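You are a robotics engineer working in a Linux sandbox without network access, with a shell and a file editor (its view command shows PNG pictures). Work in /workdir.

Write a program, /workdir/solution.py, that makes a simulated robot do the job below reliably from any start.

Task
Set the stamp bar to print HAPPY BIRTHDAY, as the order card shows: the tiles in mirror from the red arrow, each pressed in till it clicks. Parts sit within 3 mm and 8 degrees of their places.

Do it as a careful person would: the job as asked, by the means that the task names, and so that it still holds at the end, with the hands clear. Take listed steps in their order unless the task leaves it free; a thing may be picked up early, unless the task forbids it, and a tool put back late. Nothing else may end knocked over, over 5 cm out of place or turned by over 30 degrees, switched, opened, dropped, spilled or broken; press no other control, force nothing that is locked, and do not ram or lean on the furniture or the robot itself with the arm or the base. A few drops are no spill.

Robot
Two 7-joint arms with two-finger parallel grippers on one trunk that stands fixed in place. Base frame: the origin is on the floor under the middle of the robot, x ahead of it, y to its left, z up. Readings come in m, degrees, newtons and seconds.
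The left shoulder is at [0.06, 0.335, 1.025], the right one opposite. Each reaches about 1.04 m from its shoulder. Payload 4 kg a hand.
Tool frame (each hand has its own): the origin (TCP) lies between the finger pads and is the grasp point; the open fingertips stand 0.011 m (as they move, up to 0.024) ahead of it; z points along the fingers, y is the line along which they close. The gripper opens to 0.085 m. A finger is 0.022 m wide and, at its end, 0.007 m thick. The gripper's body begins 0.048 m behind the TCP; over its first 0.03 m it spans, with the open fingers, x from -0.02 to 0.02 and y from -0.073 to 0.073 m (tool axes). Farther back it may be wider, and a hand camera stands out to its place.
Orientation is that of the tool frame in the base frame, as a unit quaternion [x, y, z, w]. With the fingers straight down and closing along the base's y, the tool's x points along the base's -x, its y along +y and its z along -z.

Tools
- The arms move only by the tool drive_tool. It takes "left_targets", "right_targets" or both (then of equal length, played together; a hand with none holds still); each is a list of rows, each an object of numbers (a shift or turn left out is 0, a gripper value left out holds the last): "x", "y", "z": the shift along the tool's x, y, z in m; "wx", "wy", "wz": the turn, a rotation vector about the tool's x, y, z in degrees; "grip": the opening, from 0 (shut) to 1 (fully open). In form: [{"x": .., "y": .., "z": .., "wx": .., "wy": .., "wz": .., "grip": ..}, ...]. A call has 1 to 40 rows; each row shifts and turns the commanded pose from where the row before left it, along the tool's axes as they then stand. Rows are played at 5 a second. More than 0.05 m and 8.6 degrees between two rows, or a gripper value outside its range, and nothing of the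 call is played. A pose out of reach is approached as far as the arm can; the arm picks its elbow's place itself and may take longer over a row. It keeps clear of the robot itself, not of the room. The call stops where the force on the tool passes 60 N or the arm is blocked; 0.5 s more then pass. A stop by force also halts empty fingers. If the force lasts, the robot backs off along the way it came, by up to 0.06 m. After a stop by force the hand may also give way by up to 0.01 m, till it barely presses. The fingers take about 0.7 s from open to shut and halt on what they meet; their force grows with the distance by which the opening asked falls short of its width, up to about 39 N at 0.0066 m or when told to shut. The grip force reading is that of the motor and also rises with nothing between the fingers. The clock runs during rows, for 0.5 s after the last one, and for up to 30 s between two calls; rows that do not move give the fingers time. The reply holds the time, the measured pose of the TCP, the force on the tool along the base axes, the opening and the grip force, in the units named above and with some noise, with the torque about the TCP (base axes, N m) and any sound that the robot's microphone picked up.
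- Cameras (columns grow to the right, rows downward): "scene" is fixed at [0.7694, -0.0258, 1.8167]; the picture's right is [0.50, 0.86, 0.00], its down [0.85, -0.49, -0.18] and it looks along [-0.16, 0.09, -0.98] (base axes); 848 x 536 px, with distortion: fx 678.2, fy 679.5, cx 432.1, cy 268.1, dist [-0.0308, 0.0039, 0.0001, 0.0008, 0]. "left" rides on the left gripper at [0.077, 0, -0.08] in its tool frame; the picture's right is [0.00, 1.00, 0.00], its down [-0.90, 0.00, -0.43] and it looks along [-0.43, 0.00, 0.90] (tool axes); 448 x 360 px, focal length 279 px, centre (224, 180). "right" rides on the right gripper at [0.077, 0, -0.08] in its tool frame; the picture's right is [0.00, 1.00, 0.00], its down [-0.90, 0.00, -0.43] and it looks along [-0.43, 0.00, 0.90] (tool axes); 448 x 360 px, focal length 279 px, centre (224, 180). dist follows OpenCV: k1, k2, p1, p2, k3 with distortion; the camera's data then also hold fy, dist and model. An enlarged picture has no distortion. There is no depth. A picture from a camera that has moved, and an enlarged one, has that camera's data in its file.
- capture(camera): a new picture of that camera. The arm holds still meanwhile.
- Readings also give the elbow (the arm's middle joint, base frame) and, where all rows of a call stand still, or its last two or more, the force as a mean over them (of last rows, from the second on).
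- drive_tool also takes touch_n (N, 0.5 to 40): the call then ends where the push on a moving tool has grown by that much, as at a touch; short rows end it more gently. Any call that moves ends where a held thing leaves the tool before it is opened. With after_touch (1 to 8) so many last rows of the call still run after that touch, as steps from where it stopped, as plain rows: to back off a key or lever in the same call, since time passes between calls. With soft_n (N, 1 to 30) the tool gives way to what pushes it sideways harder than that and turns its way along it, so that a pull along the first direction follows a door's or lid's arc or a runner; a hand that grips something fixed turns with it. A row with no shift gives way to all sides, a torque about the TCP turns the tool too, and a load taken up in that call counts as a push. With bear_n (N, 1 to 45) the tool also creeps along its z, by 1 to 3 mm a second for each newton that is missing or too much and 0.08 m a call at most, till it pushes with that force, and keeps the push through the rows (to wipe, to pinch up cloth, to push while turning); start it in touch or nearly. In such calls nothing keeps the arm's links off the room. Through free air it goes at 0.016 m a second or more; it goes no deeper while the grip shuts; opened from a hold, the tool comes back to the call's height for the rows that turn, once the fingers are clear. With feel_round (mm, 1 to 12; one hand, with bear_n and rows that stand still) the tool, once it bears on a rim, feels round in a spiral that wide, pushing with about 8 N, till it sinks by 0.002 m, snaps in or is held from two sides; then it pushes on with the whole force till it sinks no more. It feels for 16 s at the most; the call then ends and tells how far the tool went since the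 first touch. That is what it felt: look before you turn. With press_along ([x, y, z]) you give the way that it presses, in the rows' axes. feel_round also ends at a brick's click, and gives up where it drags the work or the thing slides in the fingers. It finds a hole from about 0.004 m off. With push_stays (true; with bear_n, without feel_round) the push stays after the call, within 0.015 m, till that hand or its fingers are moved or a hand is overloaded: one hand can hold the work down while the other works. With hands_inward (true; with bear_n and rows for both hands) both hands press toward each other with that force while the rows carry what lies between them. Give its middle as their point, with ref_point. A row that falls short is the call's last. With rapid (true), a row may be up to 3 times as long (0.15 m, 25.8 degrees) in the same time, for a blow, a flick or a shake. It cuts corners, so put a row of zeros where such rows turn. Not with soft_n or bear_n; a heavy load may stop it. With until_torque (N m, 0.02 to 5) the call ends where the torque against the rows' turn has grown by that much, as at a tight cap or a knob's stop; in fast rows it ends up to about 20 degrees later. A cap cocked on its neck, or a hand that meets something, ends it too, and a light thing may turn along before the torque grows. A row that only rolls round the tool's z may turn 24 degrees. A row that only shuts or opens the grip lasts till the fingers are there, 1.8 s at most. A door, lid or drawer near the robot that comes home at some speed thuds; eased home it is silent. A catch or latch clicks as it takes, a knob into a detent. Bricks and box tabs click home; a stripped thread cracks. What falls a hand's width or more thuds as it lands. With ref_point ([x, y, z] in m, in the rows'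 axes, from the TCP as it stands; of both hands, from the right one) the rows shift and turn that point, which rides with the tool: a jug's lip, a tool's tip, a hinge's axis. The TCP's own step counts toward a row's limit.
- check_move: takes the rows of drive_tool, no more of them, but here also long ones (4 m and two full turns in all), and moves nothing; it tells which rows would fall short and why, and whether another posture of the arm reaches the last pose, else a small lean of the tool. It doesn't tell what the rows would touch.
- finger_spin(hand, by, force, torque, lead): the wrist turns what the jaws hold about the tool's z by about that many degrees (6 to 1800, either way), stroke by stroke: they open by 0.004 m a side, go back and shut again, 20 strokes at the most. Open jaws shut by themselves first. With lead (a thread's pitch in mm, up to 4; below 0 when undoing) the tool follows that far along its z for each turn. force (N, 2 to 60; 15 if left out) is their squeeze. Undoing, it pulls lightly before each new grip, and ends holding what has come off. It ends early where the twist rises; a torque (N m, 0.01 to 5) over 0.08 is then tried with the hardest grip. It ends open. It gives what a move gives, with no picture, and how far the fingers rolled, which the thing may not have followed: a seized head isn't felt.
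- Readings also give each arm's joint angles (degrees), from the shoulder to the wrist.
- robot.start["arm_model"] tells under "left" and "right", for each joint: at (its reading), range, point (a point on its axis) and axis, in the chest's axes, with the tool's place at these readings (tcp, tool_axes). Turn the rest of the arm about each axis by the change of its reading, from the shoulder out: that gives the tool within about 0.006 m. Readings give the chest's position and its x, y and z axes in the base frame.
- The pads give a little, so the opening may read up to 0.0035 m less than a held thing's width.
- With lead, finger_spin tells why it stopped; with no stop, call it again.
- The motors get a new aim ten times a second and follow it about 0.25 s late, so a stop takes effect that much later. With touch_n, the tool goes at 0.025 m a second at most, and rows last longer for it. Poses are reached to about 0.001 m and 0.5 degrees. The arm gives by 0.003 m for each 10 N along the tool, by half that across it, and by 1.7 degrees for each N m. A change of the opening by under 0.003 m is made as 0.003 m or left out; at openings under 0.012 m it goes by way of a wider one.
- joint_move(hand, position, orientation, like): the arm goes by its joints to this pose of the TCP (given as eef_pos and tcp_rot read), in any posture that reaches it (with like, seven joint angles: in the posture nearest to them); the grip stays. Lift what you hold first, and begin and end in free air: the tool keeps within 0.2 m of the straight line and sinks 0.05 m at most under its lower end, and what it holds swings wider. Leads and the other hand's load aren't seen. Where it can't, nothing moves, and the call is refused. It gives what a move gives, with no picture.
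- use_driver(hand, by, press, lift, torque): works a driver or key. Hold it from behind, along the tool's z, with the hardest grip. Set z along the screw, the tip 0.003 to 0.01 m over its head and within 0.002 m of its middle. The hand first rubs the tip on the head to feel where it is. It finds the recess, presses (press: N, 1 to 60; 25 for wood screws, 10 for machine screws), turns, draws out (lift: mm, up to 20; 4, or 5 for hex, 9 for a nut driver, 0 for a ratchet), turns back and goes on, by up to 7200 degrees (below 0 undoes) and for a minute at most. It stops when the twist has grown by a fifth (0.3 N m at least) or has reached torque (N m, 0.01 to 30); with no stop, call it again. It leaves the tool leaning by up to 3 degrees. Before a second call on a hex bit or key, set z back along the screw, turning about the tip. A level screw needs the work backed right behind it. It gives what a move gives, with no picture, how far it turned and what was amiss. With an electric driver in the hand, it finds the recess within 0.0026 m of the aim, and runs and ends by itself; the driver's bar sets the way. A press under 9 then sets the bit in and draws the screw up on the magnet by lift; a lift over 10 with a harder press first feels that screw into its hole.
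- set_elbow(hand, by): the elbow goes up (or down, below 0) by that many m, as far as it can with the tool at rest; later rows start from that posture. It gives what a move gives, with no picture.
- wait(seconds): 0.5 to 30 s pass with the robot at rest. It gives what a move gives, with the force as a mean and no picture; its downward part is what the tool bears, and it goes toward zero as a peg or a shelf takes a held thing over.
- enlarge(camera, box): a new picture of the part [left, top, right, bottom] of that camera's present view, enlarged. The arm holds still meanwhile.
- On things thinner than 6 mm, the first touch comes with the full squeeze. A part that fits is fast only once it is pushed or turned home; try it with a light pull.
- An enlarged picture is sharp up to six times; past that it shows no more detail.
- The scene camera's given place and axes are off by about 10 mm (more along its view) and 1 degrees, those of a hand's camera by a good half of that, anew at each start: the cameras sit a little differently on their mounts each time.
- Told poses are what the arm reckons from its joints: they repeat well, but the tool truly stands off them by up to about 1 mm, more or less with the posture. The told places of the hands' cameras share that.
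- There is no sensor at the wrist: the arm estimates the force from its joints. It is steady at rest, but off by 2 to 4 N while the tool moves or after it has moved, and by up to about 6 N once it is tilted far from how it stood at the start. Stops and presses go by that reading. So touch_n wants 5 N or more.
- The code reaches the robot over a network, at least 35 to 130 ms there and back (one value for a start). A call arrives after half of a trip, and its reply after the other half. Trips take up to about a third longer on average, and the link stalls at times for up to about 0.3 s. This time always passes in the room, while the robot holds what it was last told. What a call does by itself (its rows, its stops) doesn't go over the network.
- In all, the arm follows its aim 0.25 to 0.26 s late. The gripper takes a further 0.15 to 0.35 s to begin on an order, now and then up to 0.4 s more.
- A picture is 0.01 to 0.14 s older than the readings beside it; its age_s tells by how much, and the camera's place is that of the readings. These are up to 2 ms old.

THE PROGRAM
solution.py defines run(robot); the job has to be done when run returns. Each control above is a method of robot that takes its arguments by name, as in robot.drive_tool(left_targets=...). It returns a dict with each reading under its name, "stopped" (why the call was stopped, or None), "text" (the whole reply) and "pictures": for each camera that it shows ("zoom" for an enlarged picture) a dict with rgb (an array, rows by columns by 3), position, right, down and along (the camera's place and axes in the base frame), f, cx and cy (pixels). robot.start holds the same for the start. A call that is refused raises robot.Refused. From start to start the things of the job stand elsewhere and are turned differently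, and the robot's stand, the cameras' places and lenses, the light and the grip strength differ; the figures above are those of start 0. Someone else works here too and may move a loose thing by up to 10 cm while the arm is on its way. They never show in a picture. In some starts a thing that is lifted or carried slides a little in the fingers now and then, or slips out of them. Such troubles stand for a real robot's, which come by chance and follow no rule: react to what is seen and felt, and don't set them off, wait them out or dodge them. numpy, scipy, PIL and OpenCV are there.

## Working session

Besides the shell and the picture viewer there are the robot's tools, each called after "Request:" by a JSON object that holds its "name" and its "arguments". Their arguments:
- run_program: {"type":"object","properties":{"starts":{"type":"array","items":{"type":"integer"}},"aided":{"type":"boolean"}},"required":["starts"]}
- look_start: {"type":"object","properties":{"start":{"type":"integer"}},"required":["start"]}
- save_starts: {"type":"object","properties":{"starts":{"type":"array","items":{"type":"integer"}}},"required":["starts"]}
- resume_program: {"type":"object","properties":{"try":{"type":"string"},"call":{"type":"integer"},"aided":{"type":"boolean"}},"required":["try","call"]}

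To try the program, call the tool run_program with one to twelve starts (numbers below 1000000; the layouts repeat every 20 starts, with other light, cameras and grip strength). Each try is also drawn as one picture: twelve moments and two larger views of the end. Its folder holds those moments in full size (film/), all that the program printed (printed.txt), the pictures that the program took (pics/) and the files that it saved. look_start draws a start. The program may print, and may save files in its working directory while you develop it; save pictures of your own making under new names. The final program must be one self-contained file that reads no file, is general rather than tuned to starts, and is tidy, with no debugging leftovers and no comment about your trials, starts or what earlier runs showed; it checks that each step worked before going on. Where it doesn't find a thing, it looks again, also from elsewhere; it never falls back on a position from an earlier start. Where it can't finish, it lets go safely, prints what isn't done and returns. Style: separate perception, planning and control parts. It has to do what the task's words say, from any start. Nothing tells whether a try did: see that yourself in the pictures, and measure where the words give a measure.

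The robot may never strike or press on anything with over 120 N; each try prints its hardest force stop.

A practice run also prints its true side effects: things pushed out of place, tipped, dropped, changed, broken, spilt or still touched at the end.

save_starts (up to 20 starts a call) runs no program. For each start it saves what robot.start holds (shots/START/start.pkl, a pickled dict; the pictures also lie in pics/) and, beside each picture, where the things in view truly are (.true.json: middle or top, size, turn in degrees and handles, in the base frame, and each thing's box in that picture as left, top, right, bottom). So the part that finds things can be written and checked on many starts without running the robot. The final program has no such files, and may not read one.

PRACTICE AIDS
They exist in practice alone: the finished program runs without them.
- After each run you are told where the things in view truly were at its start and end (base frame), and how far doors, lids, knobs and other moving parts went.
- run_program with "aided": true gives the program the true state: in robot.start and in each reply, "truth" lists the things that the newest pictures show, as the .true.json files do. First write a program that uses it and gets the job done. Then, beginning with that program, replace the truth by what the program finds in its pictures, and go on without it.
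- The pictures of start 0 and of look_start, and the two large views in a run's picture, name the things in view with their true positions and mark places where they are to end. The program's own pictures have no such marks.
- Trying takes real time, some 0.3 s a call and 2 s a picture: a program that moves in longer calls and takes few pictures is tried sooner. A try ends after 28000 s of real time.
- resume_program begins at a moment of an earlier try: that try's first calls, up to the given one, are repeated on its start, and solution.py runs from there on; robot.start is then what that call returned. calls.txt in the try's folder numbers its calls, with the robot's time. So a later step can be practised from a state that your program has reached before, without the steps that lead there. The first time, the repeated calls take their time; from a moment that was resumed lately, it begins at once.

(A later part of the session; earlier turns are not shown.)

View /workdir/dev/scenes3.png

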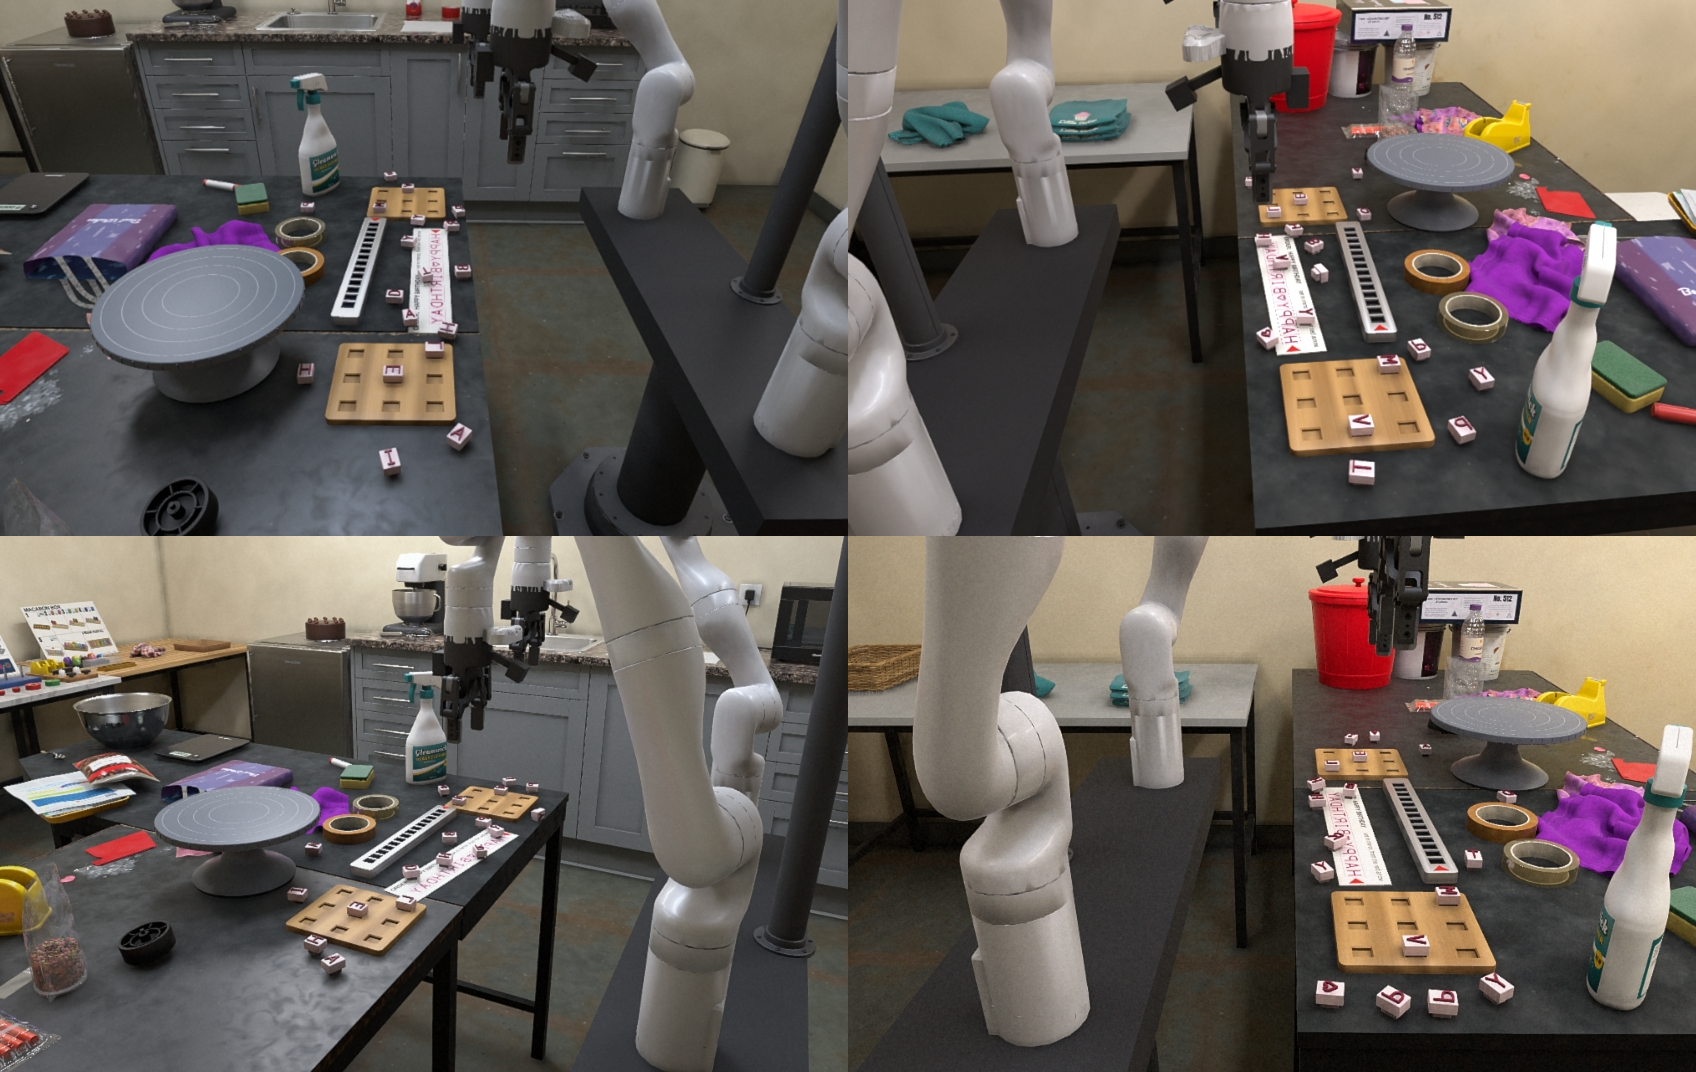

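View /workdir/dev/scenes4.png

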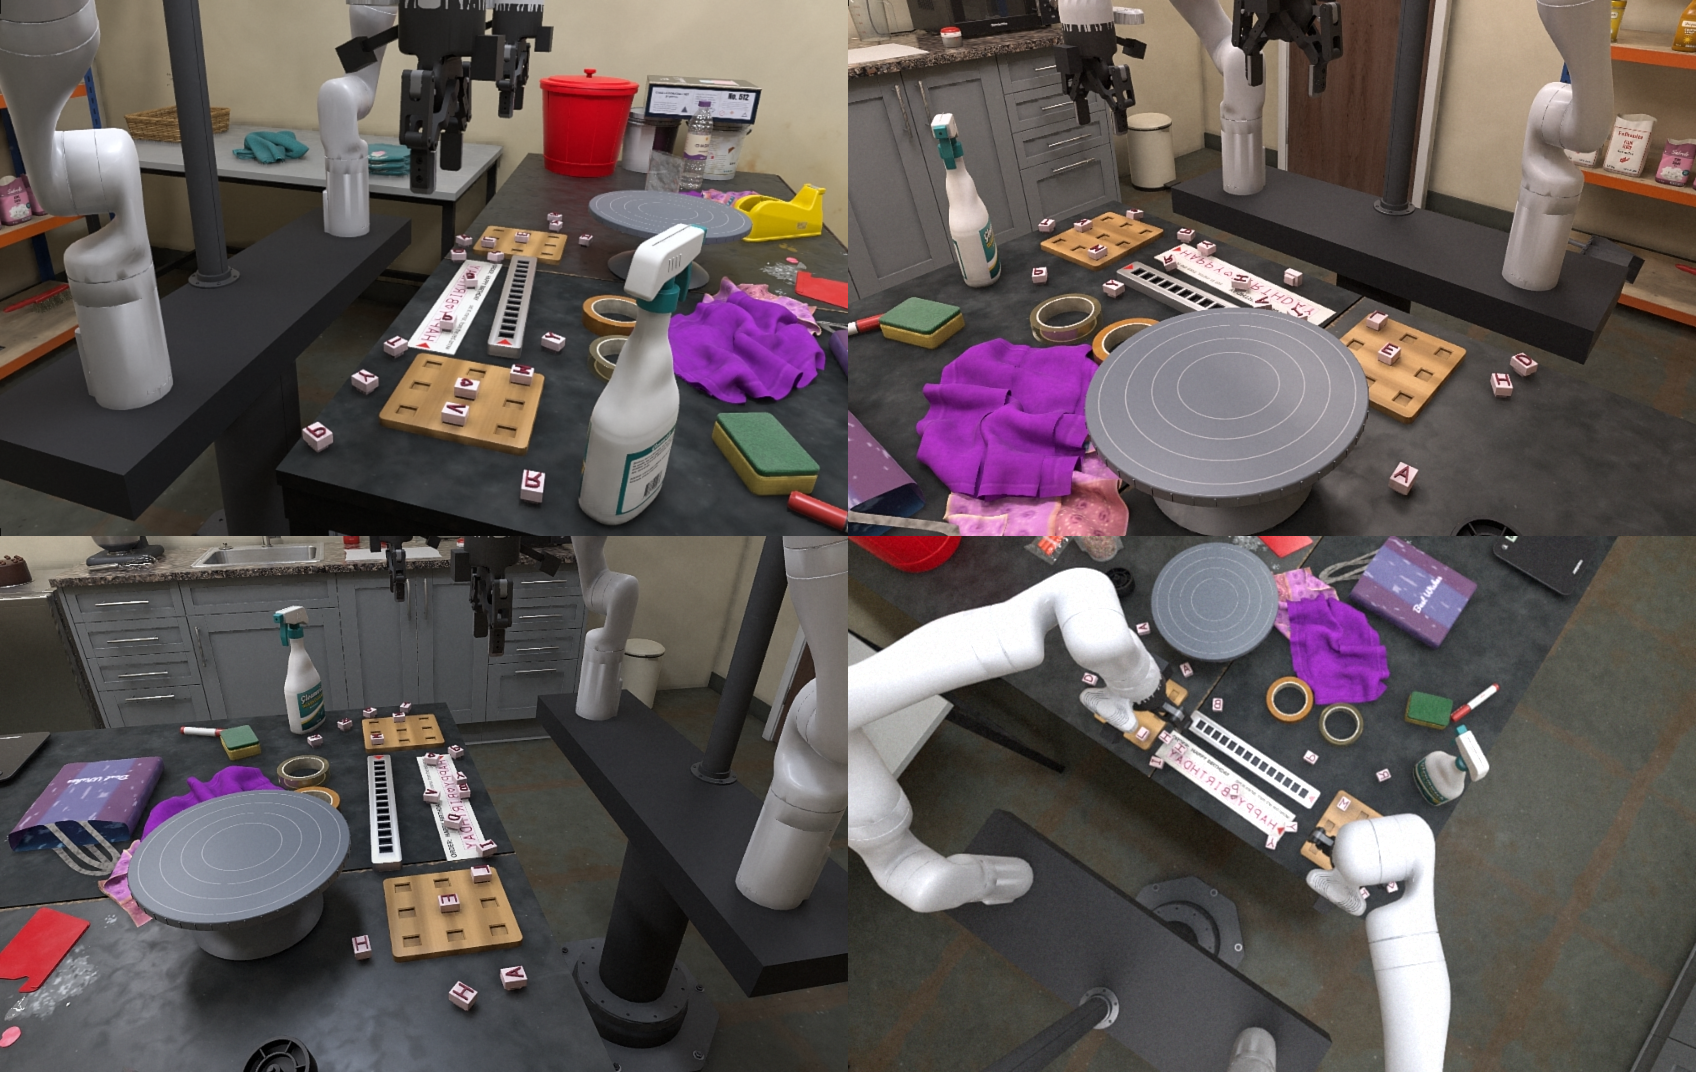

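```bash
cd /workdir; python3 -c "
import json,numpy as np,pickle
for s in [3,6,7,9,10,13,14,17]:
    T={}
    for c in ['scene','left','right']:
        for t in json.load(open(f'shots/{s}/pics/000_{c}.true.json'))['things']:
            T[(t['name'],tuple(t.get('centre',t.get('top'))))]=t
    for t in T.values():
        if t.get('tilt',0)>14: print(s,t)
"
cat > dev/base.py <<'E'
import numpy as np, pickle, time, cv2
from scipy.spatial.transform import Rotation as Rot

def down(yaw):
    """fingers down; yaw=0 is the start orientation"""
    return Rot.from_euler('z',yaw,degrees=True).as_matrix()@np.diag([-1.,1,-1])

class Arm:
    def __init__(s,robot,hand):
        s.r=robot; s.h=hand; s.last=robot.start; s.sync()
    def sync(s):
        s.p=np.array(s.last[s.h+'_eef_pos']); s.R=Rot.from_quat(s.last[s.h+'_tcp_rot']).as_matrix()
    def rows(s,p,R,step=0.045,ang=8.0):
        p=np.array(p,float)
        rv=Rot.from_matrix(s.R.T@R).as_rotvec()
        n=max(1,int(np.ceil(max(np.linalg.norm(p-s.p)/step,np.degrees(np.linalg.norm(rv))/ang))))
        out=[];Rc=s.R.copy();dR=Rot.from_rotvec(rv/n).as_matrix()
        for i in range(n):
            d=Rc.T@(p-s.p)/n; w=np.degrees(rv/n)
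            out.append(dict(x=d[0],y=d[1],z=d[2],wx=w[0],wy=w[1],wz=w[2])); Rc=Rc@dR
        return [{k:float(v) for k,v in r.items()} for r in out]
    def go(s,p,R=None,step=0.045,ang=8.0,grip=None,**kw):
        R=s.R if R is None else R
        rows=s.rows(p,R,step,ang)
        if grip is not None: rows[0]['grip']=grip
        for i in range(0,len(rows),40):
            s.last=s.r.drive_tool(**{s.h+'_targets':rows[i:i+40]},**kw)
            if s.last['stopped']:
                print('STOP',s.last['stopped']); s.sync(); return s.last
        s.p=np.array(p,float); s.R=R
        return s.last
    def raw(s,rows,**kw):
        s.last=s.r.drive_tool(**{s.h+'_targets':rows},**kw); return s.last
    def err(s):
        return np.round((np.array(s.last[s.h+'_eef_pos'])-s.p)*1000,1), np.round(np.degrees(Rot.from_matrix(Rot.from_quat(s.last[s.h+'_tcp_rot']).as_matrix()@s.R.T).as_rotvec()),2)
    def brief(s,tag=''):
        r=s.last;h=s.h
        extra=[l for l in r['text'].split('\n') if not l.startswith(('left_','right_','chest','t:','truth'))]
        print(tag,'t',r['t'],'pos',r[h+'_eef_pos'],'F',r[h+'_wrist_force'],'M',r[h+'_moment'],'w',r[h+'_grip_width'],r[h+'_grip_force'],'err',*s.err(),extra)
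E
cat dev/base.py > solution.py; cat >> solution.py <<'E'
def run(robot):
    L=Arm(robot,'left');R=Arm(robot,'right')
    print(robot.start.get('truth'))
    t=time.time()
    r=R.go([0.66,-0.06,0.87],down(0)); print(time.time()-t, r.keys(), r['text'], list(r['pictures'])); R.brief()
    print(type(r['pictures']))
    t=time.time(); r=robot.capture(camera='right'); print(time.time()-t,r.keys(),r['text'],list(r['pictures']))
    t=time.time(); r=robot.enlarge(camera='right',box=[150,100,298,220]); print(time.time()-t,r.keys(),r['text'],{k:(v if k!='rgb' else v.shape) for k,v in r['pictures']['zoom'].items()})
    r=robot.enlarge(camera='right',box=[0,0,448,360]); print({k:(v if k!='rgb' else v.shape) for k,v in r['pictures']['zoom'].items()})
    L.go([0.58,0.2,0.95],down(0)); L.brief()
    R.go([0.50,-0.239,0.80],down(0)); R.brief()
    L.go([0.56,0.08,0.95],down(0)); L.brief()
    r=robot.enlarge(camera='left',box=[0,0,448,360])
    r=robot.enlarge(camera='right',box=[0,0,448,360])
    r=robot.enlarge(camera='right',box=[150,130,298,280]); print({k:(v if k!='rgb' else v.shape) for k,v in r['pictures']['zoom'].items()})
    L.go([0.68,0.35,0.98],down(0)); L.brief()
    r=robot.enlarge(camera='left',box=[0,0,448,360]); print(r['truth'])
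E
```

```text
3 {'name': 'stamp tile', 'centre': [0.666, 0.26, 0.77], 'size': [0.02, 0.027, 0.022], 'yaw': 77.0, 'tilt': 90, 'foot_top_z': [0.76, 0.78]}
3 {'name': 'stamp tile', 'centre': [0.486, -0.19, 0.77], 'size': [0.02, 0.027, 0.022], 'yaw': -31.0, 'tilt': 90, 'foot_top_z': [0.76, 0.78], 'box': [229, 149, 248, 170]}
6 {'name': 'stamp tile', 'centre': [0.577, -0.449, 0.773], 'size': [0.02, 0.027, 0.022], 'yaw': 42.0, 'tilt': 52, 'foot_top_z': [0.756, 0.791], 'box': [172, 177, 195, 197]}
7 {'name': 'stamp tile', 'centre': [0.425, 0.165, 0.77], 'size': [0.02, 0.027, 0.022], 'yaw': 90.0, 'tilt': 90, 'foot_top_z': [0.76, 0.78]}
9 {'name': 'stamp tile', 'centre': [0.592, -0.112, 0.77], 'size': [0.02, 0.027, 0.022], 'yaw': 115.0, 'tilt': 90, 'foot_top_z': [0.76, 0.78], 'box': [317, 185, 338, 208]}
10 {'name': 'stamp tile', 'centre': [0.608, 0.22, 0.77], 'size': [0.02, 0.027, 0.022], 'yaw': 44.0, 'tilt': 90, 'foot_top_z': [0.76, 0.78]}
13 {'name': 'stamp tile', 'centre': [0.552, 0.095, 0.77], 'size': [0.02, 0.027, 0.022], 'yaw': -4.0, 'tilt': 90, 'foot_top_z': [0.76, 0.78], 'box': [357, 180, 383, 201]}
14 {'name': 'stamp tile', 'centre': [0.435, -0.276, 0.77], 'size': [0.02, 0.027, 0.022], 'yaw': -21.0, 'tilt': 90, 'foot_top_z': [0.76, 0.78], 'box': [202, 61, 224, 83]}
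17 {'name': 'stamp tile', 'centre': [0.359, 0.037, 0.77], 'size': [0.02, 0.027, 0.022], 'yaw': -2.0, 'tilt': 90, 'foot_top_z': [0.76, 0.78]}
17 {'name': 'stamp tile', 'centre': [0.452, -0.151, 0.772], 'size': [0.02, 0.027, 0.022], 'yaw': -37.0, 'tilt': 18, 'foot_top_z': [0.759, 0.786], 'box': [296, 84, 329, 117]}
```

Request:
{"name": "run_program", "arguments": {"starts": [0], "aided": true}}

```text
start 0: the program ran to its end; ended at 10 s after 12 calls; force stops 0; side effects: none; picture: runs/002_start0/film.png
truly, at the start (base frame, m): stamp bar middle [0.65, 0.08, 0.769], turned -90.0 degrees; stamp tile middle [0.596, 0.119, 0.773], turned 65.0 degrees; stamp tile middle [0.562, 0.525, 0.771], turned -175.0 degrees; stamp tile middle [0.68, -0.307, 0.771], turned 17.0 degrees; stamp tile middle [0.526, -0.325, 0.771], turned 17.0 degrees; stamp tile middle [0.72, -0.189, 0.771], turned 149.0 degrees; stamp tile middle [0.804, -0.148, 0.771], turned 66.0 degrees; stamp tile middle [0.732, 0.479, 0.771], turned 69.0 degrees; stamp tile middle [0.73, 0.245, 0.771], turned -132.0 degrees; stamp tile middle [0.486, -0.089, 0.771], turned 100.0 degrees; stamp tile middle [0.708, -0.041, 0.771], turned 162.0 degrees; stamp tile middle [0.492, 0.284, 0.771], turned -114.0 degrees; stamp tile middle [0.587, 0.165, 0.773], turned -115.0 degrees; stamp tile middle [0.487, -0.239, 0.771], turned -45.0 degrees; stamp tile middle [0.6, -0.257, 0.777], turned -90.0 degrees; letter holder middle [0.6, -0.205, 0.765], turned -90.0 degrees
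truly, at the end (base frame, m): stamp bar middle [0.65, 0.08, 0.769], turned -90.0 degrees; stamp tile middle [0.596, 0.119, 0.773], turned 65.0 degrees; stamp tile middle [0.562, 0.525, 0.771], turned -175.0 degrees; stamp tile middle [0.68, -0.307, 0.771], turned 17.0 degrees; stamp tile middle [0.526, -0.325, 0.771], turned 17.0 degrees; stamp tile middle [0.72, -0.189, 0.771], turned 149.0 degrees; stamp tile middle [0.804, -0.148, 0.771], turned 66.0 degrees; stamp tile middle [0.732, 0.479, 0.771], turned 69.0 degrees; stamp tile middle [0.73, 0.245, 0.771], turned -132.0 degrees; stamp tile middle [0.486, -0.089, 0.771], turned 100.0 degrees; stamp tile middle [0.708, -0.041, 0.771], turned 162.0 degrees; stamp tile middle [0.492, 0.284, 0.771], turned -114.0 degrees; stamp tile middle [0.738, 0.365, 0.771], turned 117.0 degrees; stamp tile middle [0.587, 0.165, 0.773], turned -115.0 degrees; stamp tile middle [0.487, -0.239, 0.771], turned -45.0 degrees; stamp tile middle [0.6, -0.257, 0.777], turned -90.0 degrees
, 'age_s': 0.045, 'rgb': (360, 448, 3)}
 t 9.8 pos [0.6796, 0.3492, 0.9806] F [-0.8, -0.9, 0.2] M [-0.01, -0.02, 0.06] w 0.0851 0.1 err [-0.4 -0.8  0.6] [-0.23  0.23  0.  ] ["left joints allow a turn about the tool's z of: [10.0, -360.0]"]
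[{'name': 'stamp bar', 'centre': [0.65, 0.08, 0.769], 'size': [0.345, 0.046, 0.019], 'yaw': -90.0, 'tilt': 0, 'foot_top_z': [0.76, 0.779]}, {'name': 'stamp tile', 'centre': [0.596, 0.119, 0.773], 'size': [0.02, 0.027, 0.022], 'yaw': 65.0, 'tilt': 9, 'foot_top_z': [0.759, 0.786]}, {'name': 'stamp tile', 'centre': [0.562, 0.525, 0.771], 'size': [0.02, 0.027, 0.022], 'yaw': -175.0, 'tilt': 0, 'foot_top_z': [0.76, 0.782]}, {'name': 'stamp tile', 'centre': [0.68, -0.307, 0.771], 'size': [0.02, 0.027, 0.022], 'yaw': 17.0, 'tilt': 0, 'foot_top_z': [0.76, 0.782]}, {'name': 'stamp tile', 'centre': [0.526, -0.325, 0.771], 'size': [0.02, 0.027, 0.022], 'yaw': 17.0, 'tilt': 0, 'foot_top_z': [0.76, 0.782]}, {'name': 'stamp tile', 'centre': [0.72, -0.189, 0.771], 'size': [0.02, 0.027, 0.022], 'yaw': 149.0, 'tilt': 0, 'foot_top_z': [0.76, 0.782]}, {'name': 'stamp tile', 'centre': [0.804, -0.148, 0.771], 'size': [0.02, 0.027, 0.022], 'yaw': 66.0, 'tilt': 0, 'foot_top_z': [0.76, 0.782]}, {'name': 'stamp tile', 'centre': [0.732, 0.479, 0.771], 'size': [0.02, 0.027, 0.022], 'yaw': 69.0, 'tilt': 0, 'foot_top_z': [0.76, 0.782]}, {'name': 'stamp tile', 'centre': [0.73, 0.245, 0.771], 'size': [0.02, 0.027, 0.022], 'yaw': -132.0, 'tilt': 0, 'foot_top_z': [0.76, 0.782]}, {'name': 'stamp tile', 'centre': [0.486, -0.089, 0.771], 'size': [0.02, 0.027, 0.022], 'yaw': 100.0, 'tilt': 0, 'foot_top_z': [0.76, 0.782]}, {'name': 'stamp tile', 'centre': [0.708, -0.041, 0.771], 'size': [0.02, 0.027, 0.022], 'yaw': 162.0, 'tilt': 0, 'foot_top_z': [0.76, 0.782]}, {'name': 'stamp tile', 'centre': [0.492, 0.284, 0.771], 'size': [0.02, 0.027, 0.022], 'yaw': -114.0, 'tilt': 0, 'foot_top_z': [0.76, 0.782]}, {'name': 'stamp tile', 'centre': [0.738, 0.365, 0.771], 'size': [0.02, 0.027, 0.022], 'yaw': 117.0, 'tilt':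 0, 'foot_top_z': [0.76, 0.782]}, {'name': 'stamp tile', 'centre': [0.587, 0.165, 0.773], 'size': [0.02, 0.027, 0.022], 'yaw': -115.0, 'tilt': 0, 'foot_top_z': [0.762, 0.784]}, {'name': 'stamp tile', 'centre': [0.487, -0.239, 0.771], 'size': [0.02, 0.027, 0.022], 'yaw': -45.0, 'tilt': 0, 'foot_top_z': [0.76, 0.782]}, {'name': 'stamp tile', 'centre': [0.6, -0.257, 0.777], 'size': [0.02, 0.027, 0.022], 'yaw': -90.0, 'tilt': 0, 'foot_top_z': [0.766, 0.788]}]
```

```bash
cd /workdir; ls -R runs/002_start0; cut -c1-700 runs/002_start0/printed.txt; cat runs/002_start0/calls.txt | cut -c1-200
```

```text
runs/002_start0:
calls.txt
film
film.png
pics
printed.txt
solution.py

runs/002_start0/film:
00_0s.png
01_0s.png
02_0s.png
03_7s.png
04_7s.png
05_7s.png
06_7s.png
07_7s.png
08_7s.png
09_10s.png
10_10s.png
11_10s.png

runs/002_start0/pics:
000_left.json
000_left.png
000_right.json
000_right.png
000_scene.json
000_scene.png
002_right.json
002_right.png
003_zoom.json
003_zoom.png
004_zoom.json
004_zoom.png
009_zoom.json
009_zoom.png
010_zoom.json
010_zoom.png
011_zoom.json
011_zoom.png
013_zoom.json
013_zoom.png
[{'name': 'stamp bar', 'centre': [0.65, 0.08, 0.769], 'size': [0.345, 0.046, 0.019], 'yaw': -90.0, 'tilt': 0, 'foot_top_z': [0.76, 0.779]}, {'name': 'stamp tile', 'centre': [0.596, 0.119, 0.773], 'size': [0.02, 0.027, 0.022], 'yaw': 65.0, 'tilt': 9, 'foot_top_z': [0.759, 0.786]}, {'name': 'stamp tile', 'centre': [0.562, 0.525, 0.771], 'size': [0.02, 0.027, 0.022], 'yaw': -175.0, 'tilt': 0, 'foot_top_z': [0.76, 0.782]}, {'name': 'stamp tile', 'centre': [0.68, -0.307, 0.771], 'size': [0.02, 0.027, 0.022], 'yaw': 17.0, 'tilt': 0, 'foot_top_z': [0.76, 0.782]}, {'name': 'stamp tile', 'centre': [0.526, -0.325, 0.771], 'size': [0.02, 0.027, 0.022], 'yaw': 17.0, 'tilt': 0, 'foot_top_z':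 [0.76, 0.782
2.015592098236084 dict_keys(['stopped', 'text', 't', 'left_eef_pos', 'left_tcp_rot', 'left_wrist_force', 'left_moment', 'left_grip_width', 'left_grip_force', 'left_joint angles', 'left_elbow', 'right_eef_pos', 'right_tcp_rot', 'right_wrist_force', 'right_moment', 'right_grip_width', 'right_grip_force', 'right_joint angles', 'right_elbow', "right joints allow a turn about the tool's z of", 'chest position', 'chest axes', 'truth', 'pictures']) t: 2.0
left_eef_pos: [0.5193, 0.1593, 1.0324]
left_tcp_rot: [-0.001, 1.0, 0.0, 0.0]
left_wrist_force: [0.3, -0.4, 1.0]
left_moment: [0.09, 0.01, -0.07]
left_grip_width: 0.0851
left_grip_force: 0.0
left_joint angles: [-3.0, 30.9, -40.3, 74.8, 19.7, 81.2, 143.8]
left_elbow: [0.272, 0.3481, 1.3878]
right_eef_pos: [0.6606, -0.0598, 0.8698]
right_tcp_rot: [0.0, 1.0, -0.002, -0.001]
right_wrist_force: [0.0, 1.1, 0.9]
right_moment: [-0.21, -0.02, 0.0]
right_grip_width: 0.0851
right_grip_force: 0.1
right_joint angles: [10.8, 63.4, -44.7, 45.0, 39.4, 82.6, 139.1]
right_elbow: [0.4289, -0.267, 1.217]
right joints allow a turn about the tool's z of: [340.0, -40.0]
chest position: [-0.0, 0.0001, 1.0248]
chest axes: [[1.0, 0.0, 0.0], [0.0, 1.0, 0.0], [0.0, 0.0, 1.0]] []
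 t 2.0 pos [0.6606, -0.0598, 0.8698] F [0.0, 1.1, 0.9] M [-0.21, -0.02, 0.0] w 0.0851 0.1 err [ 0.6  0.2 -0.2] [-0.23  0.11  0.  ] ["right joints allow a turn about the tool's z of: [340.0, -40.0]"]
<class 'dict'>
0.36960387229919434 dict_keys(['stopped', 'text', 'taken', 'truth', 'pictures']) taken ['right']
0.31464624404907227 dict_keys(['stopped', 'text', '3.00 times; it has an f, cx and cy of its own', 'truth', 'pictures']) 3.00 times; it has an f, cx and cy of its own {'position': array([ 0.5842, -0.0597,  0.9504]), 'right': array([ 3.e-04,  1.e+00, -3.e-03]), 'down': array([0.9029, 0.001 , 0.4298]), 'along': array([ 0.4298, -0.0029, -0.9029]), 'f': 838.0, 'cx': 224.0, 'cy': 240.0, 'age_s': 0.04, 'rgb': (360, 448, 3)}
{'position': array([ 0.5841, -0.0598,  0.9501]), 'right': array([ 4.0e-04,  1.0e+00, -2.8e-03]), 'down': array([9.029e-01, 8.000e-04, 4.299e-01]), 'along': array([ 0.4299, -0.0027, -0.9029]), 'f': 279.3, 'cx': 224.0, 'cy': 180.0, 'age_s': 0.033, 'rgb': (360, 448, 3)}
 t 4.0 pos [0.5801, 0.1995, 0.9503] F [-0.1, -0.1, 0.5] M [-0.06, -0.03, -0.03] w 0.0851 0.0 err [ 0.1 -0.5  0.3] [0.   0.   0.11] ["left joints allow a turn about the tool's z of: [50.0, -360.0]"]
 t 6.5 pos [0.5009, -0.2384, 0.7999] F [-0.7, 0.9, 0.2] M [-0.13, -0.05, -0.11] w 0.0851 0.1 err [ 0.9  0.6 -0.1] [-0.11  0.    0.  ] ["right joints allow a turn about the tool's z of: [360.0, -60.0]"]
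 t 7.7 pos [0.5596, 0.0789, 0.9502] F [-0.4, 0.4, 1.6] M [-0.21, -0.09, 0.03] w 0.0851 0.0 err [-0.4 -1.1  0.2] [0.23 0.   0.23] ["left joints allow a turn about the tool's z of: [50.0, -360.0]"]
{'position': array([ 0.4242, -0.2383,  0.881 ]), 'right': array([ 1.e-03,  1.e+00, -9.e-04]), 'down': array([ 9.018e-01, -5.000e-04,  4.322e-01]), 'along': array([ 0.4322, -0.0013, -0.9018]), 'f': 670.4, 'cx': 224.0, 'cy': 120.0, 'age_s': 0.045, 'rgb': (360, 448, 3)}
 t 9.8 pos [0.6796, 0.3492, 0.9806] F [-0.8, -0.9, 0.2] M [-0.01, -0.02, 0.06] w 0.0851 0.1 err [-0.4 -0.8  0.6] [-0.23  0.23  0.  ] ["left joints allow a turn about the tool's z of: [10.0, -360.0]"]
[{'name': 'stamp bar', 'centre': [0.65, 0.08, 0.769], 'size': [0.345, 0.046, 0.019], 'yaw': -90.0, 'tilt': 0, 'foot_top_z': [0.76, 0.779]}, {'name': 'stamp tile', 'centre': [0.596, 0.119, 0.773], 'size': [0.02, 0.027, 0.022], 'yaw': 65.0, 'tilt': 9, 'foot_top_z': [0.759, 0.786]}, {'name': 'stamp tile', 'centre': [0.562, 0.525, 0.771], 'size': [0.02, 0.027, 0.022], 'yaw': -175.0, 'tilt': 0, 'foot_top_z': [0.76, 0.782]}, {'name': 'stamp tile', 'centre': [0.68, -0.307, 0.771], 'size': [0.02, 0.027, 0.022], 'yaw': 17.0, 'tilt': 0, 'foot_top_z': [0.76, 0.782]}, {'name': 'stamp tile', 'centre': [0.526, -0.325, 0.771], 'size': [0.02, 0.027, 0.022], 'yaw': 17.0, 'tilt': 0, 'foot_top_z': [0.76, 0.782
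1 2.0 s drive_tool
2 2.0 s capture
3 2.1 s enlarge
4 2.1 s enlarge
5 4.0 s drive_tool
6 6.5 s drive_tool
7 7.7 s drive_tool
8 7.7 s enlarge
9 7.8 s enlarge
10 7.8 s enlarge
11 9.8 s drive_tool
12 9.8 s enlarge
```

```bash
cd /workdir; cat > dev/mont.py <<'E'
import sys,cv2,numpy as np,os
def mont(files,out,cols=3,scale=1.0):
    ims=[]
    for f in files:
        im=cv2.imread(f) if isinstance(f,str) else f
        im=cv2.resize(im,None,fx=scale,fy=scale,interpolation=cv2.INTER_CUBIC if scale>1 else cv2.INTER_AREA)
        if isinstance(f,str): cv2.putText(im,os.path.basename(f)[:-4],(3,12),0,0.4,(0,255,255),1)
        ims.append(im)
    h=max(i.shape[0] for i in ims);w=max(i.shape[1] for i in ims)
    rows=(len(ims)+cols-1)//cols
    M=np.zeros((rows*h,cols*w,3),np.uint8)
    for k,im in enumerate(ims): M[k//cols*h:k//cols*h+im.shape[0],k%cols*w:k%cols*w+im.shape[1]]=im
    cv2.imwrite(out,M)
if __name__=='__main__':
    mont(sys.argv[4:],sys.argv[1],int(sys.argv[2]),float(sys.argv[3]))
E
python3 dev/mont.py dev/m.png 3 1.25 runs/002_start0/pics/0{02,03,09,10,11,13}*.png
```

```text
(no output)
```

View /workdir/dev/m.png

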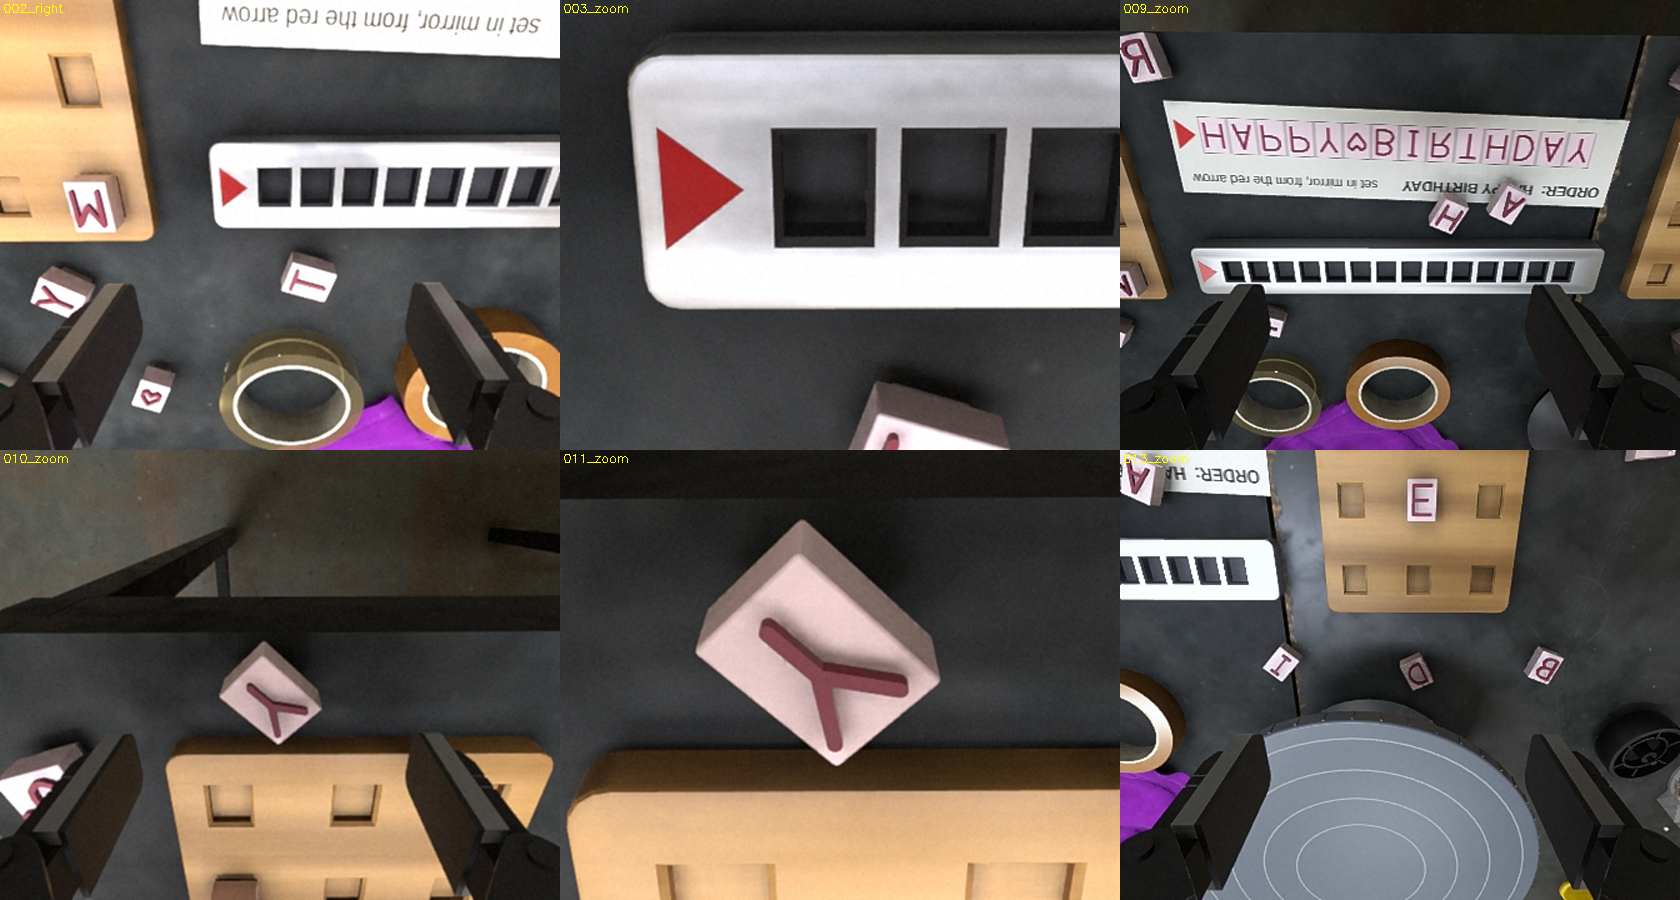

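```bash
cd /workdir; cat >> dev/base.py <<'E'
VIEWS=[]
def shot(robot,arm,tag,box=(0,0,448,360),other=None):
    r=robot.enlarge(camera=arm.h if not isinstance(arm,str) else arm,box=[float(b) for b in box])
    v=dict(r['pictures']['zoom']); v['tag']=tag; v['truth']=r.get('truth')
    if not isinstance(arm,str):
        v['hand']=arm.h; v['read']={k:x for k,x in (other or arm).last.items() if k not in('pictures','text','truth')}
    VIEWS.append(v); return v
CAMP=np.array([0.077,0,-0.08]); A=np.radians(25.53)
CAMR=np.array([[0,1,0],[-np.cos(A),0,-np.sin(A)],[-np.sin(A),0,np.cos(A)]]).T
def boxat(arm,P,zoom):
    q=CAMR.T@(arm.R.T@(np.array(P)-arm.p)-CAMP); u=224+279.3*q[0]/q[2]; v=180+279.3*q[1]/q[2]
    w=224/zoom;h=180/zoom;u=np.clip(u,w,448-w);v=np.clip(v,h,360-h)
    return [u-w,v-h,u+w,v+h]
def lookpose(P,dist,yaw,tilt=0,roll=0):
    R=down(yaw)@Rot.from_euler('yx',[tilt,roll],degrees=True).as_matrix()
    return np.array(P)-R@CAMR[:,2]*dist-R@CAMP,R
def dump(): pickle.dump(VIEWS,open('views.pkl','wb'))
E
cat dev/base.py > solution.py; cat >> solution.py <<'E'
def run(robot):
    L=Arm(robot,'left');R=Arm(robot,'right')
    bar=np.array([0.65,0.08,0.779])
    try:
        print(robot.check_move(left_targets=[dict(x=-0.1,z=0.1),dict(wz=-200),dict(x=0.5)])['text'])
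        print(robot.check_move(left_targets=[dict(x=-0.1,z=0.1),dict(wz=120)]))
        print(robot.check_move(left_targets=[dict(x=-0.1,z=0.1),dict(y=-0.35)]))
        print(robot.check_move(left_targets=[dict(x=-0.1,z=0.1)]))
    except Exception as e: print('E',e)
    R.go([0.35,-0.45,1.05])
    for arm,sg in ((L,1),(R,-1)):
        for yaw,tilt,roll,d,off in [(0,0,0,.3,0),(0,20,0,.25,0),(0,-15,0,.25,0),(45,0,15,.25,0),(90,0,0,.25,0),(90,10,-15,.2,-.05),(135,10,0,.22,-.05),(180,20,0,.25,-.05),(225,10,0,.25,0),(270,0,0,.25,0),(180,25,0,.3,0),(90,25,0,.3,0)]:
            arm.go(*lookpose(bar+[0,off,0],d,yaw*sg,tilt,roll*sg)); arm.brief('bar'); shot(robot,arm,'bar'); shot(robot,arm,'barz',boxat(arm,bar+[0,off,0],2))
        if sg==1:
            for y in (-0.14,-0.07,0,0.07,0.14):
                arm.go(*lookpose(bar+[0,y,0],.2,0,20)); shot(robot,arm,'barc',boxat(arm,bar+[0,y,0],3))
            tl=dict(H=(.492,.284,.782),A=(.562,.525,.782),B=(.732,.479,.782),I=(.73,.245,.782),D=(.738,.365,.782),E=(.6,.365,.788),L=(.553,.313,.788))
        else:
            tl=dict(T=(.708,-.041,.782),heart=(.804,-.148,.782),M=(.647,-.153,.788),V=(.6,-.257,.788),P=(.526,-.325,.782),Y=(.487,-.239,.782),R=(.486,-.089,.782))
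        for k,P in tl.items():
            far=P[0]>.72
            arm.go(*lookpose(P,.3 if far else .22,20*sg,0 if far else 25)); arm.brief(k); shot(robot,arm,'wide'); shot(robot,arm,'L'+k,boxat(arm,P,6))
        if sg==1:
            for p,yaw,t in [((.6,.5,1.1),10,-10),((.7,.35,1.1),10,-10),((.65,.1,1.1),45,-10),((.55,.2,.95),20,-30)]:
                arm.go(p,down(yaw)@Rot.from_euler('y',t,degrees=True).as_matrix()); arm.brief('tt'); shot(robot,arm,'tt')
            L.go([0.35,0.5,1.05],down(0))
        else:
            for p,yaw,t in [((.55,-.45,1.1),10,-15),((.6,-.3,1.15),0,-10),((.65,-.1,1.1),-45,-15),((.5,-.2,1.0),-20,-35)]:
                arm.go(p,down(yaw)@Rot.from_euler('y',t,degrees=True).as_matrix()); arm.brief('bt'); shot(robot,arm,'bt')
    dump()
E
```

```text
(no output)
```

Request:
{"name": "run_program", "arguments": {"starts": [0]}}

```text
start 0: the program ran to its end; ended at 110 s after 146 calls; force stops 0; side effects: none; picture: runs/003_start0/film.png
truly, at the start (base frame, m): stamp bar middle [0.65, 0.08, 0.769], turned -90.0 degrees; stamp tile middle [0.596, 0.119, 0.773], turned 65.0 degrees; stamp tile middle [0.562, 0.525, 0.771], turned -175.0 degrees; stamp tile middle [0.68, -0.307, 0.771], turned 17.0 degrees; stamp tile middle [0.526, -0.325, 0.771], turned 17.0 degrees; stamp tile middle [0.72, -0.189, 0.771], turned 149.0 degrees; stamp tile middle [0.804, -0.148, 0.771], turned 66.0 degrees; stamp tile middle [0.732, 0.479, 0.771], turned 69.0 degrees; stamp tile middle [0.73, 0.245, 0.771], turned -132.0 degrees; stamp tile middle [0.486, -0.089, 0.771], turned 100.0 degrees; stamp tile middle [0.708, -0.041, 0.771], turned 162.0 degrees; stamp tile middle [0.492, 0.284, 0.771], turned -114.0 degrees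; stamp tile middle [0.587, 0.165, 0.773], turned -115.0 degrees; stamp tile middle [0.487, -0.239, 0.771], turned -45.0 degrees; stamp tile middle [0.6, -0.257, 0.777], turned -90.0 degrees; letter holder middle [0.6, -0.205, 0.765], turned -90.0 degrees
truly, at the end (base frame, m): stamp bar middle [0.65, 0.08, 0.769], turned -90.0 degrees; stamp tile middle [0.596, 0.119, 0.773], turned 65.0 degrees; stamp tile middle [0.562, 0.525, 0.771], turned -175.0 degrees; stamp tile middle [0.68, -0.307, 0.771], turned 17.0 degrees; stamp tile middle [0.526, -0.325, 0.771], turned 17.0 degrees; stamp tile middle [0.72, -0.189, 0.771], turned 149.0 degrees; stamp tile middle [0.804, -0.148, 0.771], turned 66.0 degrees; stamp tile middle [0.732, 0.479, 0.771], turned 69.0 degrees; stamp tile middle [0.73, 0.245, 0.771], turned -132.0 degrees; stamp tile middle [0.486, -0.089, 0.771], turned 100.0 degrees; stamp tile middle [0.708, -0.041, 0.771], turned 162.0 degrees; stamp tile middle [0.492, 0.284, 0.771], turned -114.0 degrees; stamp tile middle [0.587, 0.165, 0.773], turned -115.0 degrees; stamp tile middle [0.487, -0.239, 0.771], turned -45.0 degrees; stamp tile middle [0.6, -0.257, 0.777], turned -90.0 degrees; letter holder middle [0.6, -0.205, 0.765], turned -90.0 degrees
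truly, parts that move: spray bottle trigger turns from 0 (shut) to 20 (open) degrees: -0 at the start, -0 to -0 on the way, -0 at the end
4, 1.0045] F [0.2, -0.2, -0.1] M [0.08, 0.11, -0.11] w 0.0851 0.0 err [-78.4  -1.4  30.6] [  0.3  -18.02   0.09] ["right joints allow a turn about the tool's z of: [270.0, -160.0]"]
T t 90.1 pos [0.6806, -0.0534, 0.9583] F [-1.3, 0.3, 1.0] M [-0.03, -0.17, -0.1] w 0.0851 0.0 err [-59.3  -0.8  61.4] [  0.29 -17.83  -0.1 ] ["right joints allow a turn about the tool's z of: [310.0, -40.0]"]
heart t 91.8 pos [0.6712, -0.1314, 1.0347] F [0.9, 0.4, -1.1] M [0.0, 0.15, -0.19] w 0.0851 0.2 err [-83.7  -1.3  62. ] [  0.12 -17.89  -0.05] ["right joints allow a turn about the tool's z of: [340.0, -70.0]"]
M t 93.2 pos [0.6206, -0.1648, 0.9453] F [-0.8, 0.6, 0.3] M [-0.01, -0.06, 0.07] w 0.0851 0.0 err [-58.3  -0.2  42.4] [  0.27 -18.06   0.  ] ["right joints allow a turn about the tool's z of: [330.0, -60.0]"]
V t 95.2 pos [0.5762, -0.2679, 0.9294] F [-0.9, 0.1, 1.9] M [-0.17, -0.18, 0.1] w 0.0851 0.0 err [-55.7   0.7  26.5] [  0.12 -18.15  -0.09] ["right joints allow a turn about the tool's z of: [360.0, -60.0]"]
P t 96.5 pos [0.5074, -0.3363, 0.9015] F [-1.4, 0.2, -0.3] M [0.0, -0.13, -0.03] w 0.0851 0.1 err [-50.5   0.3   4.6] [  0.25 -18.05  -0.11] ["right joints allow a turn about the tool's z of: [360.0, -70.0]"]
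Y t 98.5 pos [0.4712, -0.2512, 0.8905] F [-0.4, 1.0, 1.8] M [-0.16, -0.01, -0.08] w 0.0851 0.0 err [-47.7  -0.6  -6.4] [  0.18 -17.93   0.03] ["right joints allow a turn about the tool's z of: [360.0, -80.0]"]
R t 100.0 pos [0.4701, -0.1004, 0.8896] F [-0.3, 0.5, 1.2] M [-0.27, -0.28, -0.01] w 0.0851 0.1 err [-47.8   0.2  -7.3] [ -0.06 -17.89  -0.03] ["right joints allow a turn about the tool's z of: [360.0, -90.0]"]
bt t 103.4 pos [0.4384, -0.4495, 1.0925] F [1.3, -0.2, -0.1] M [0.12, 0.2, -0.13] w 0.0851 0.0 err [-111.6    0.5   -7.5] [ -0.1  -17.77  -0.03] ["right joints allow a turn about the tool's z of: [360.0, -40.0]"]
bt t 104.9 pos [0.4705, -0.2991, 1.156] F [1.7, 0.1, -0.7] M [-0.06, 0.16, -0.13] w 0.0851 0.0 err [-129.5    0.9    6. ] [ -0.12 -18.02   0.1 ] ["right joints allow a turn about the tool's z of: [350.0, -60.0]"]
bt t 107.9 pos [0.5321, -0.1006, 1.1245] F [1.4, -1.1, -0.1] M [0.28, 0.3, -0.11] w 0.0851 0.2 err [-117.9   -0.6   24.5] [  0.   -17.71  -0.07] ["right joints allow a turn about the tool's z of: [260.0, -110.0]"]
bt t 109.8 pos [0.4204, -0.2005, 0.9828] F [3.5, -2.3, -0.8] M [0.22, 0.45, 0.08] w 0.0851 0.0 err [-79.6  -0.5 -17.2] [  0.18 -18.11   0.03] ["right joints allow a turn about the tool's z of: [200.0, -140.0]"]
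```

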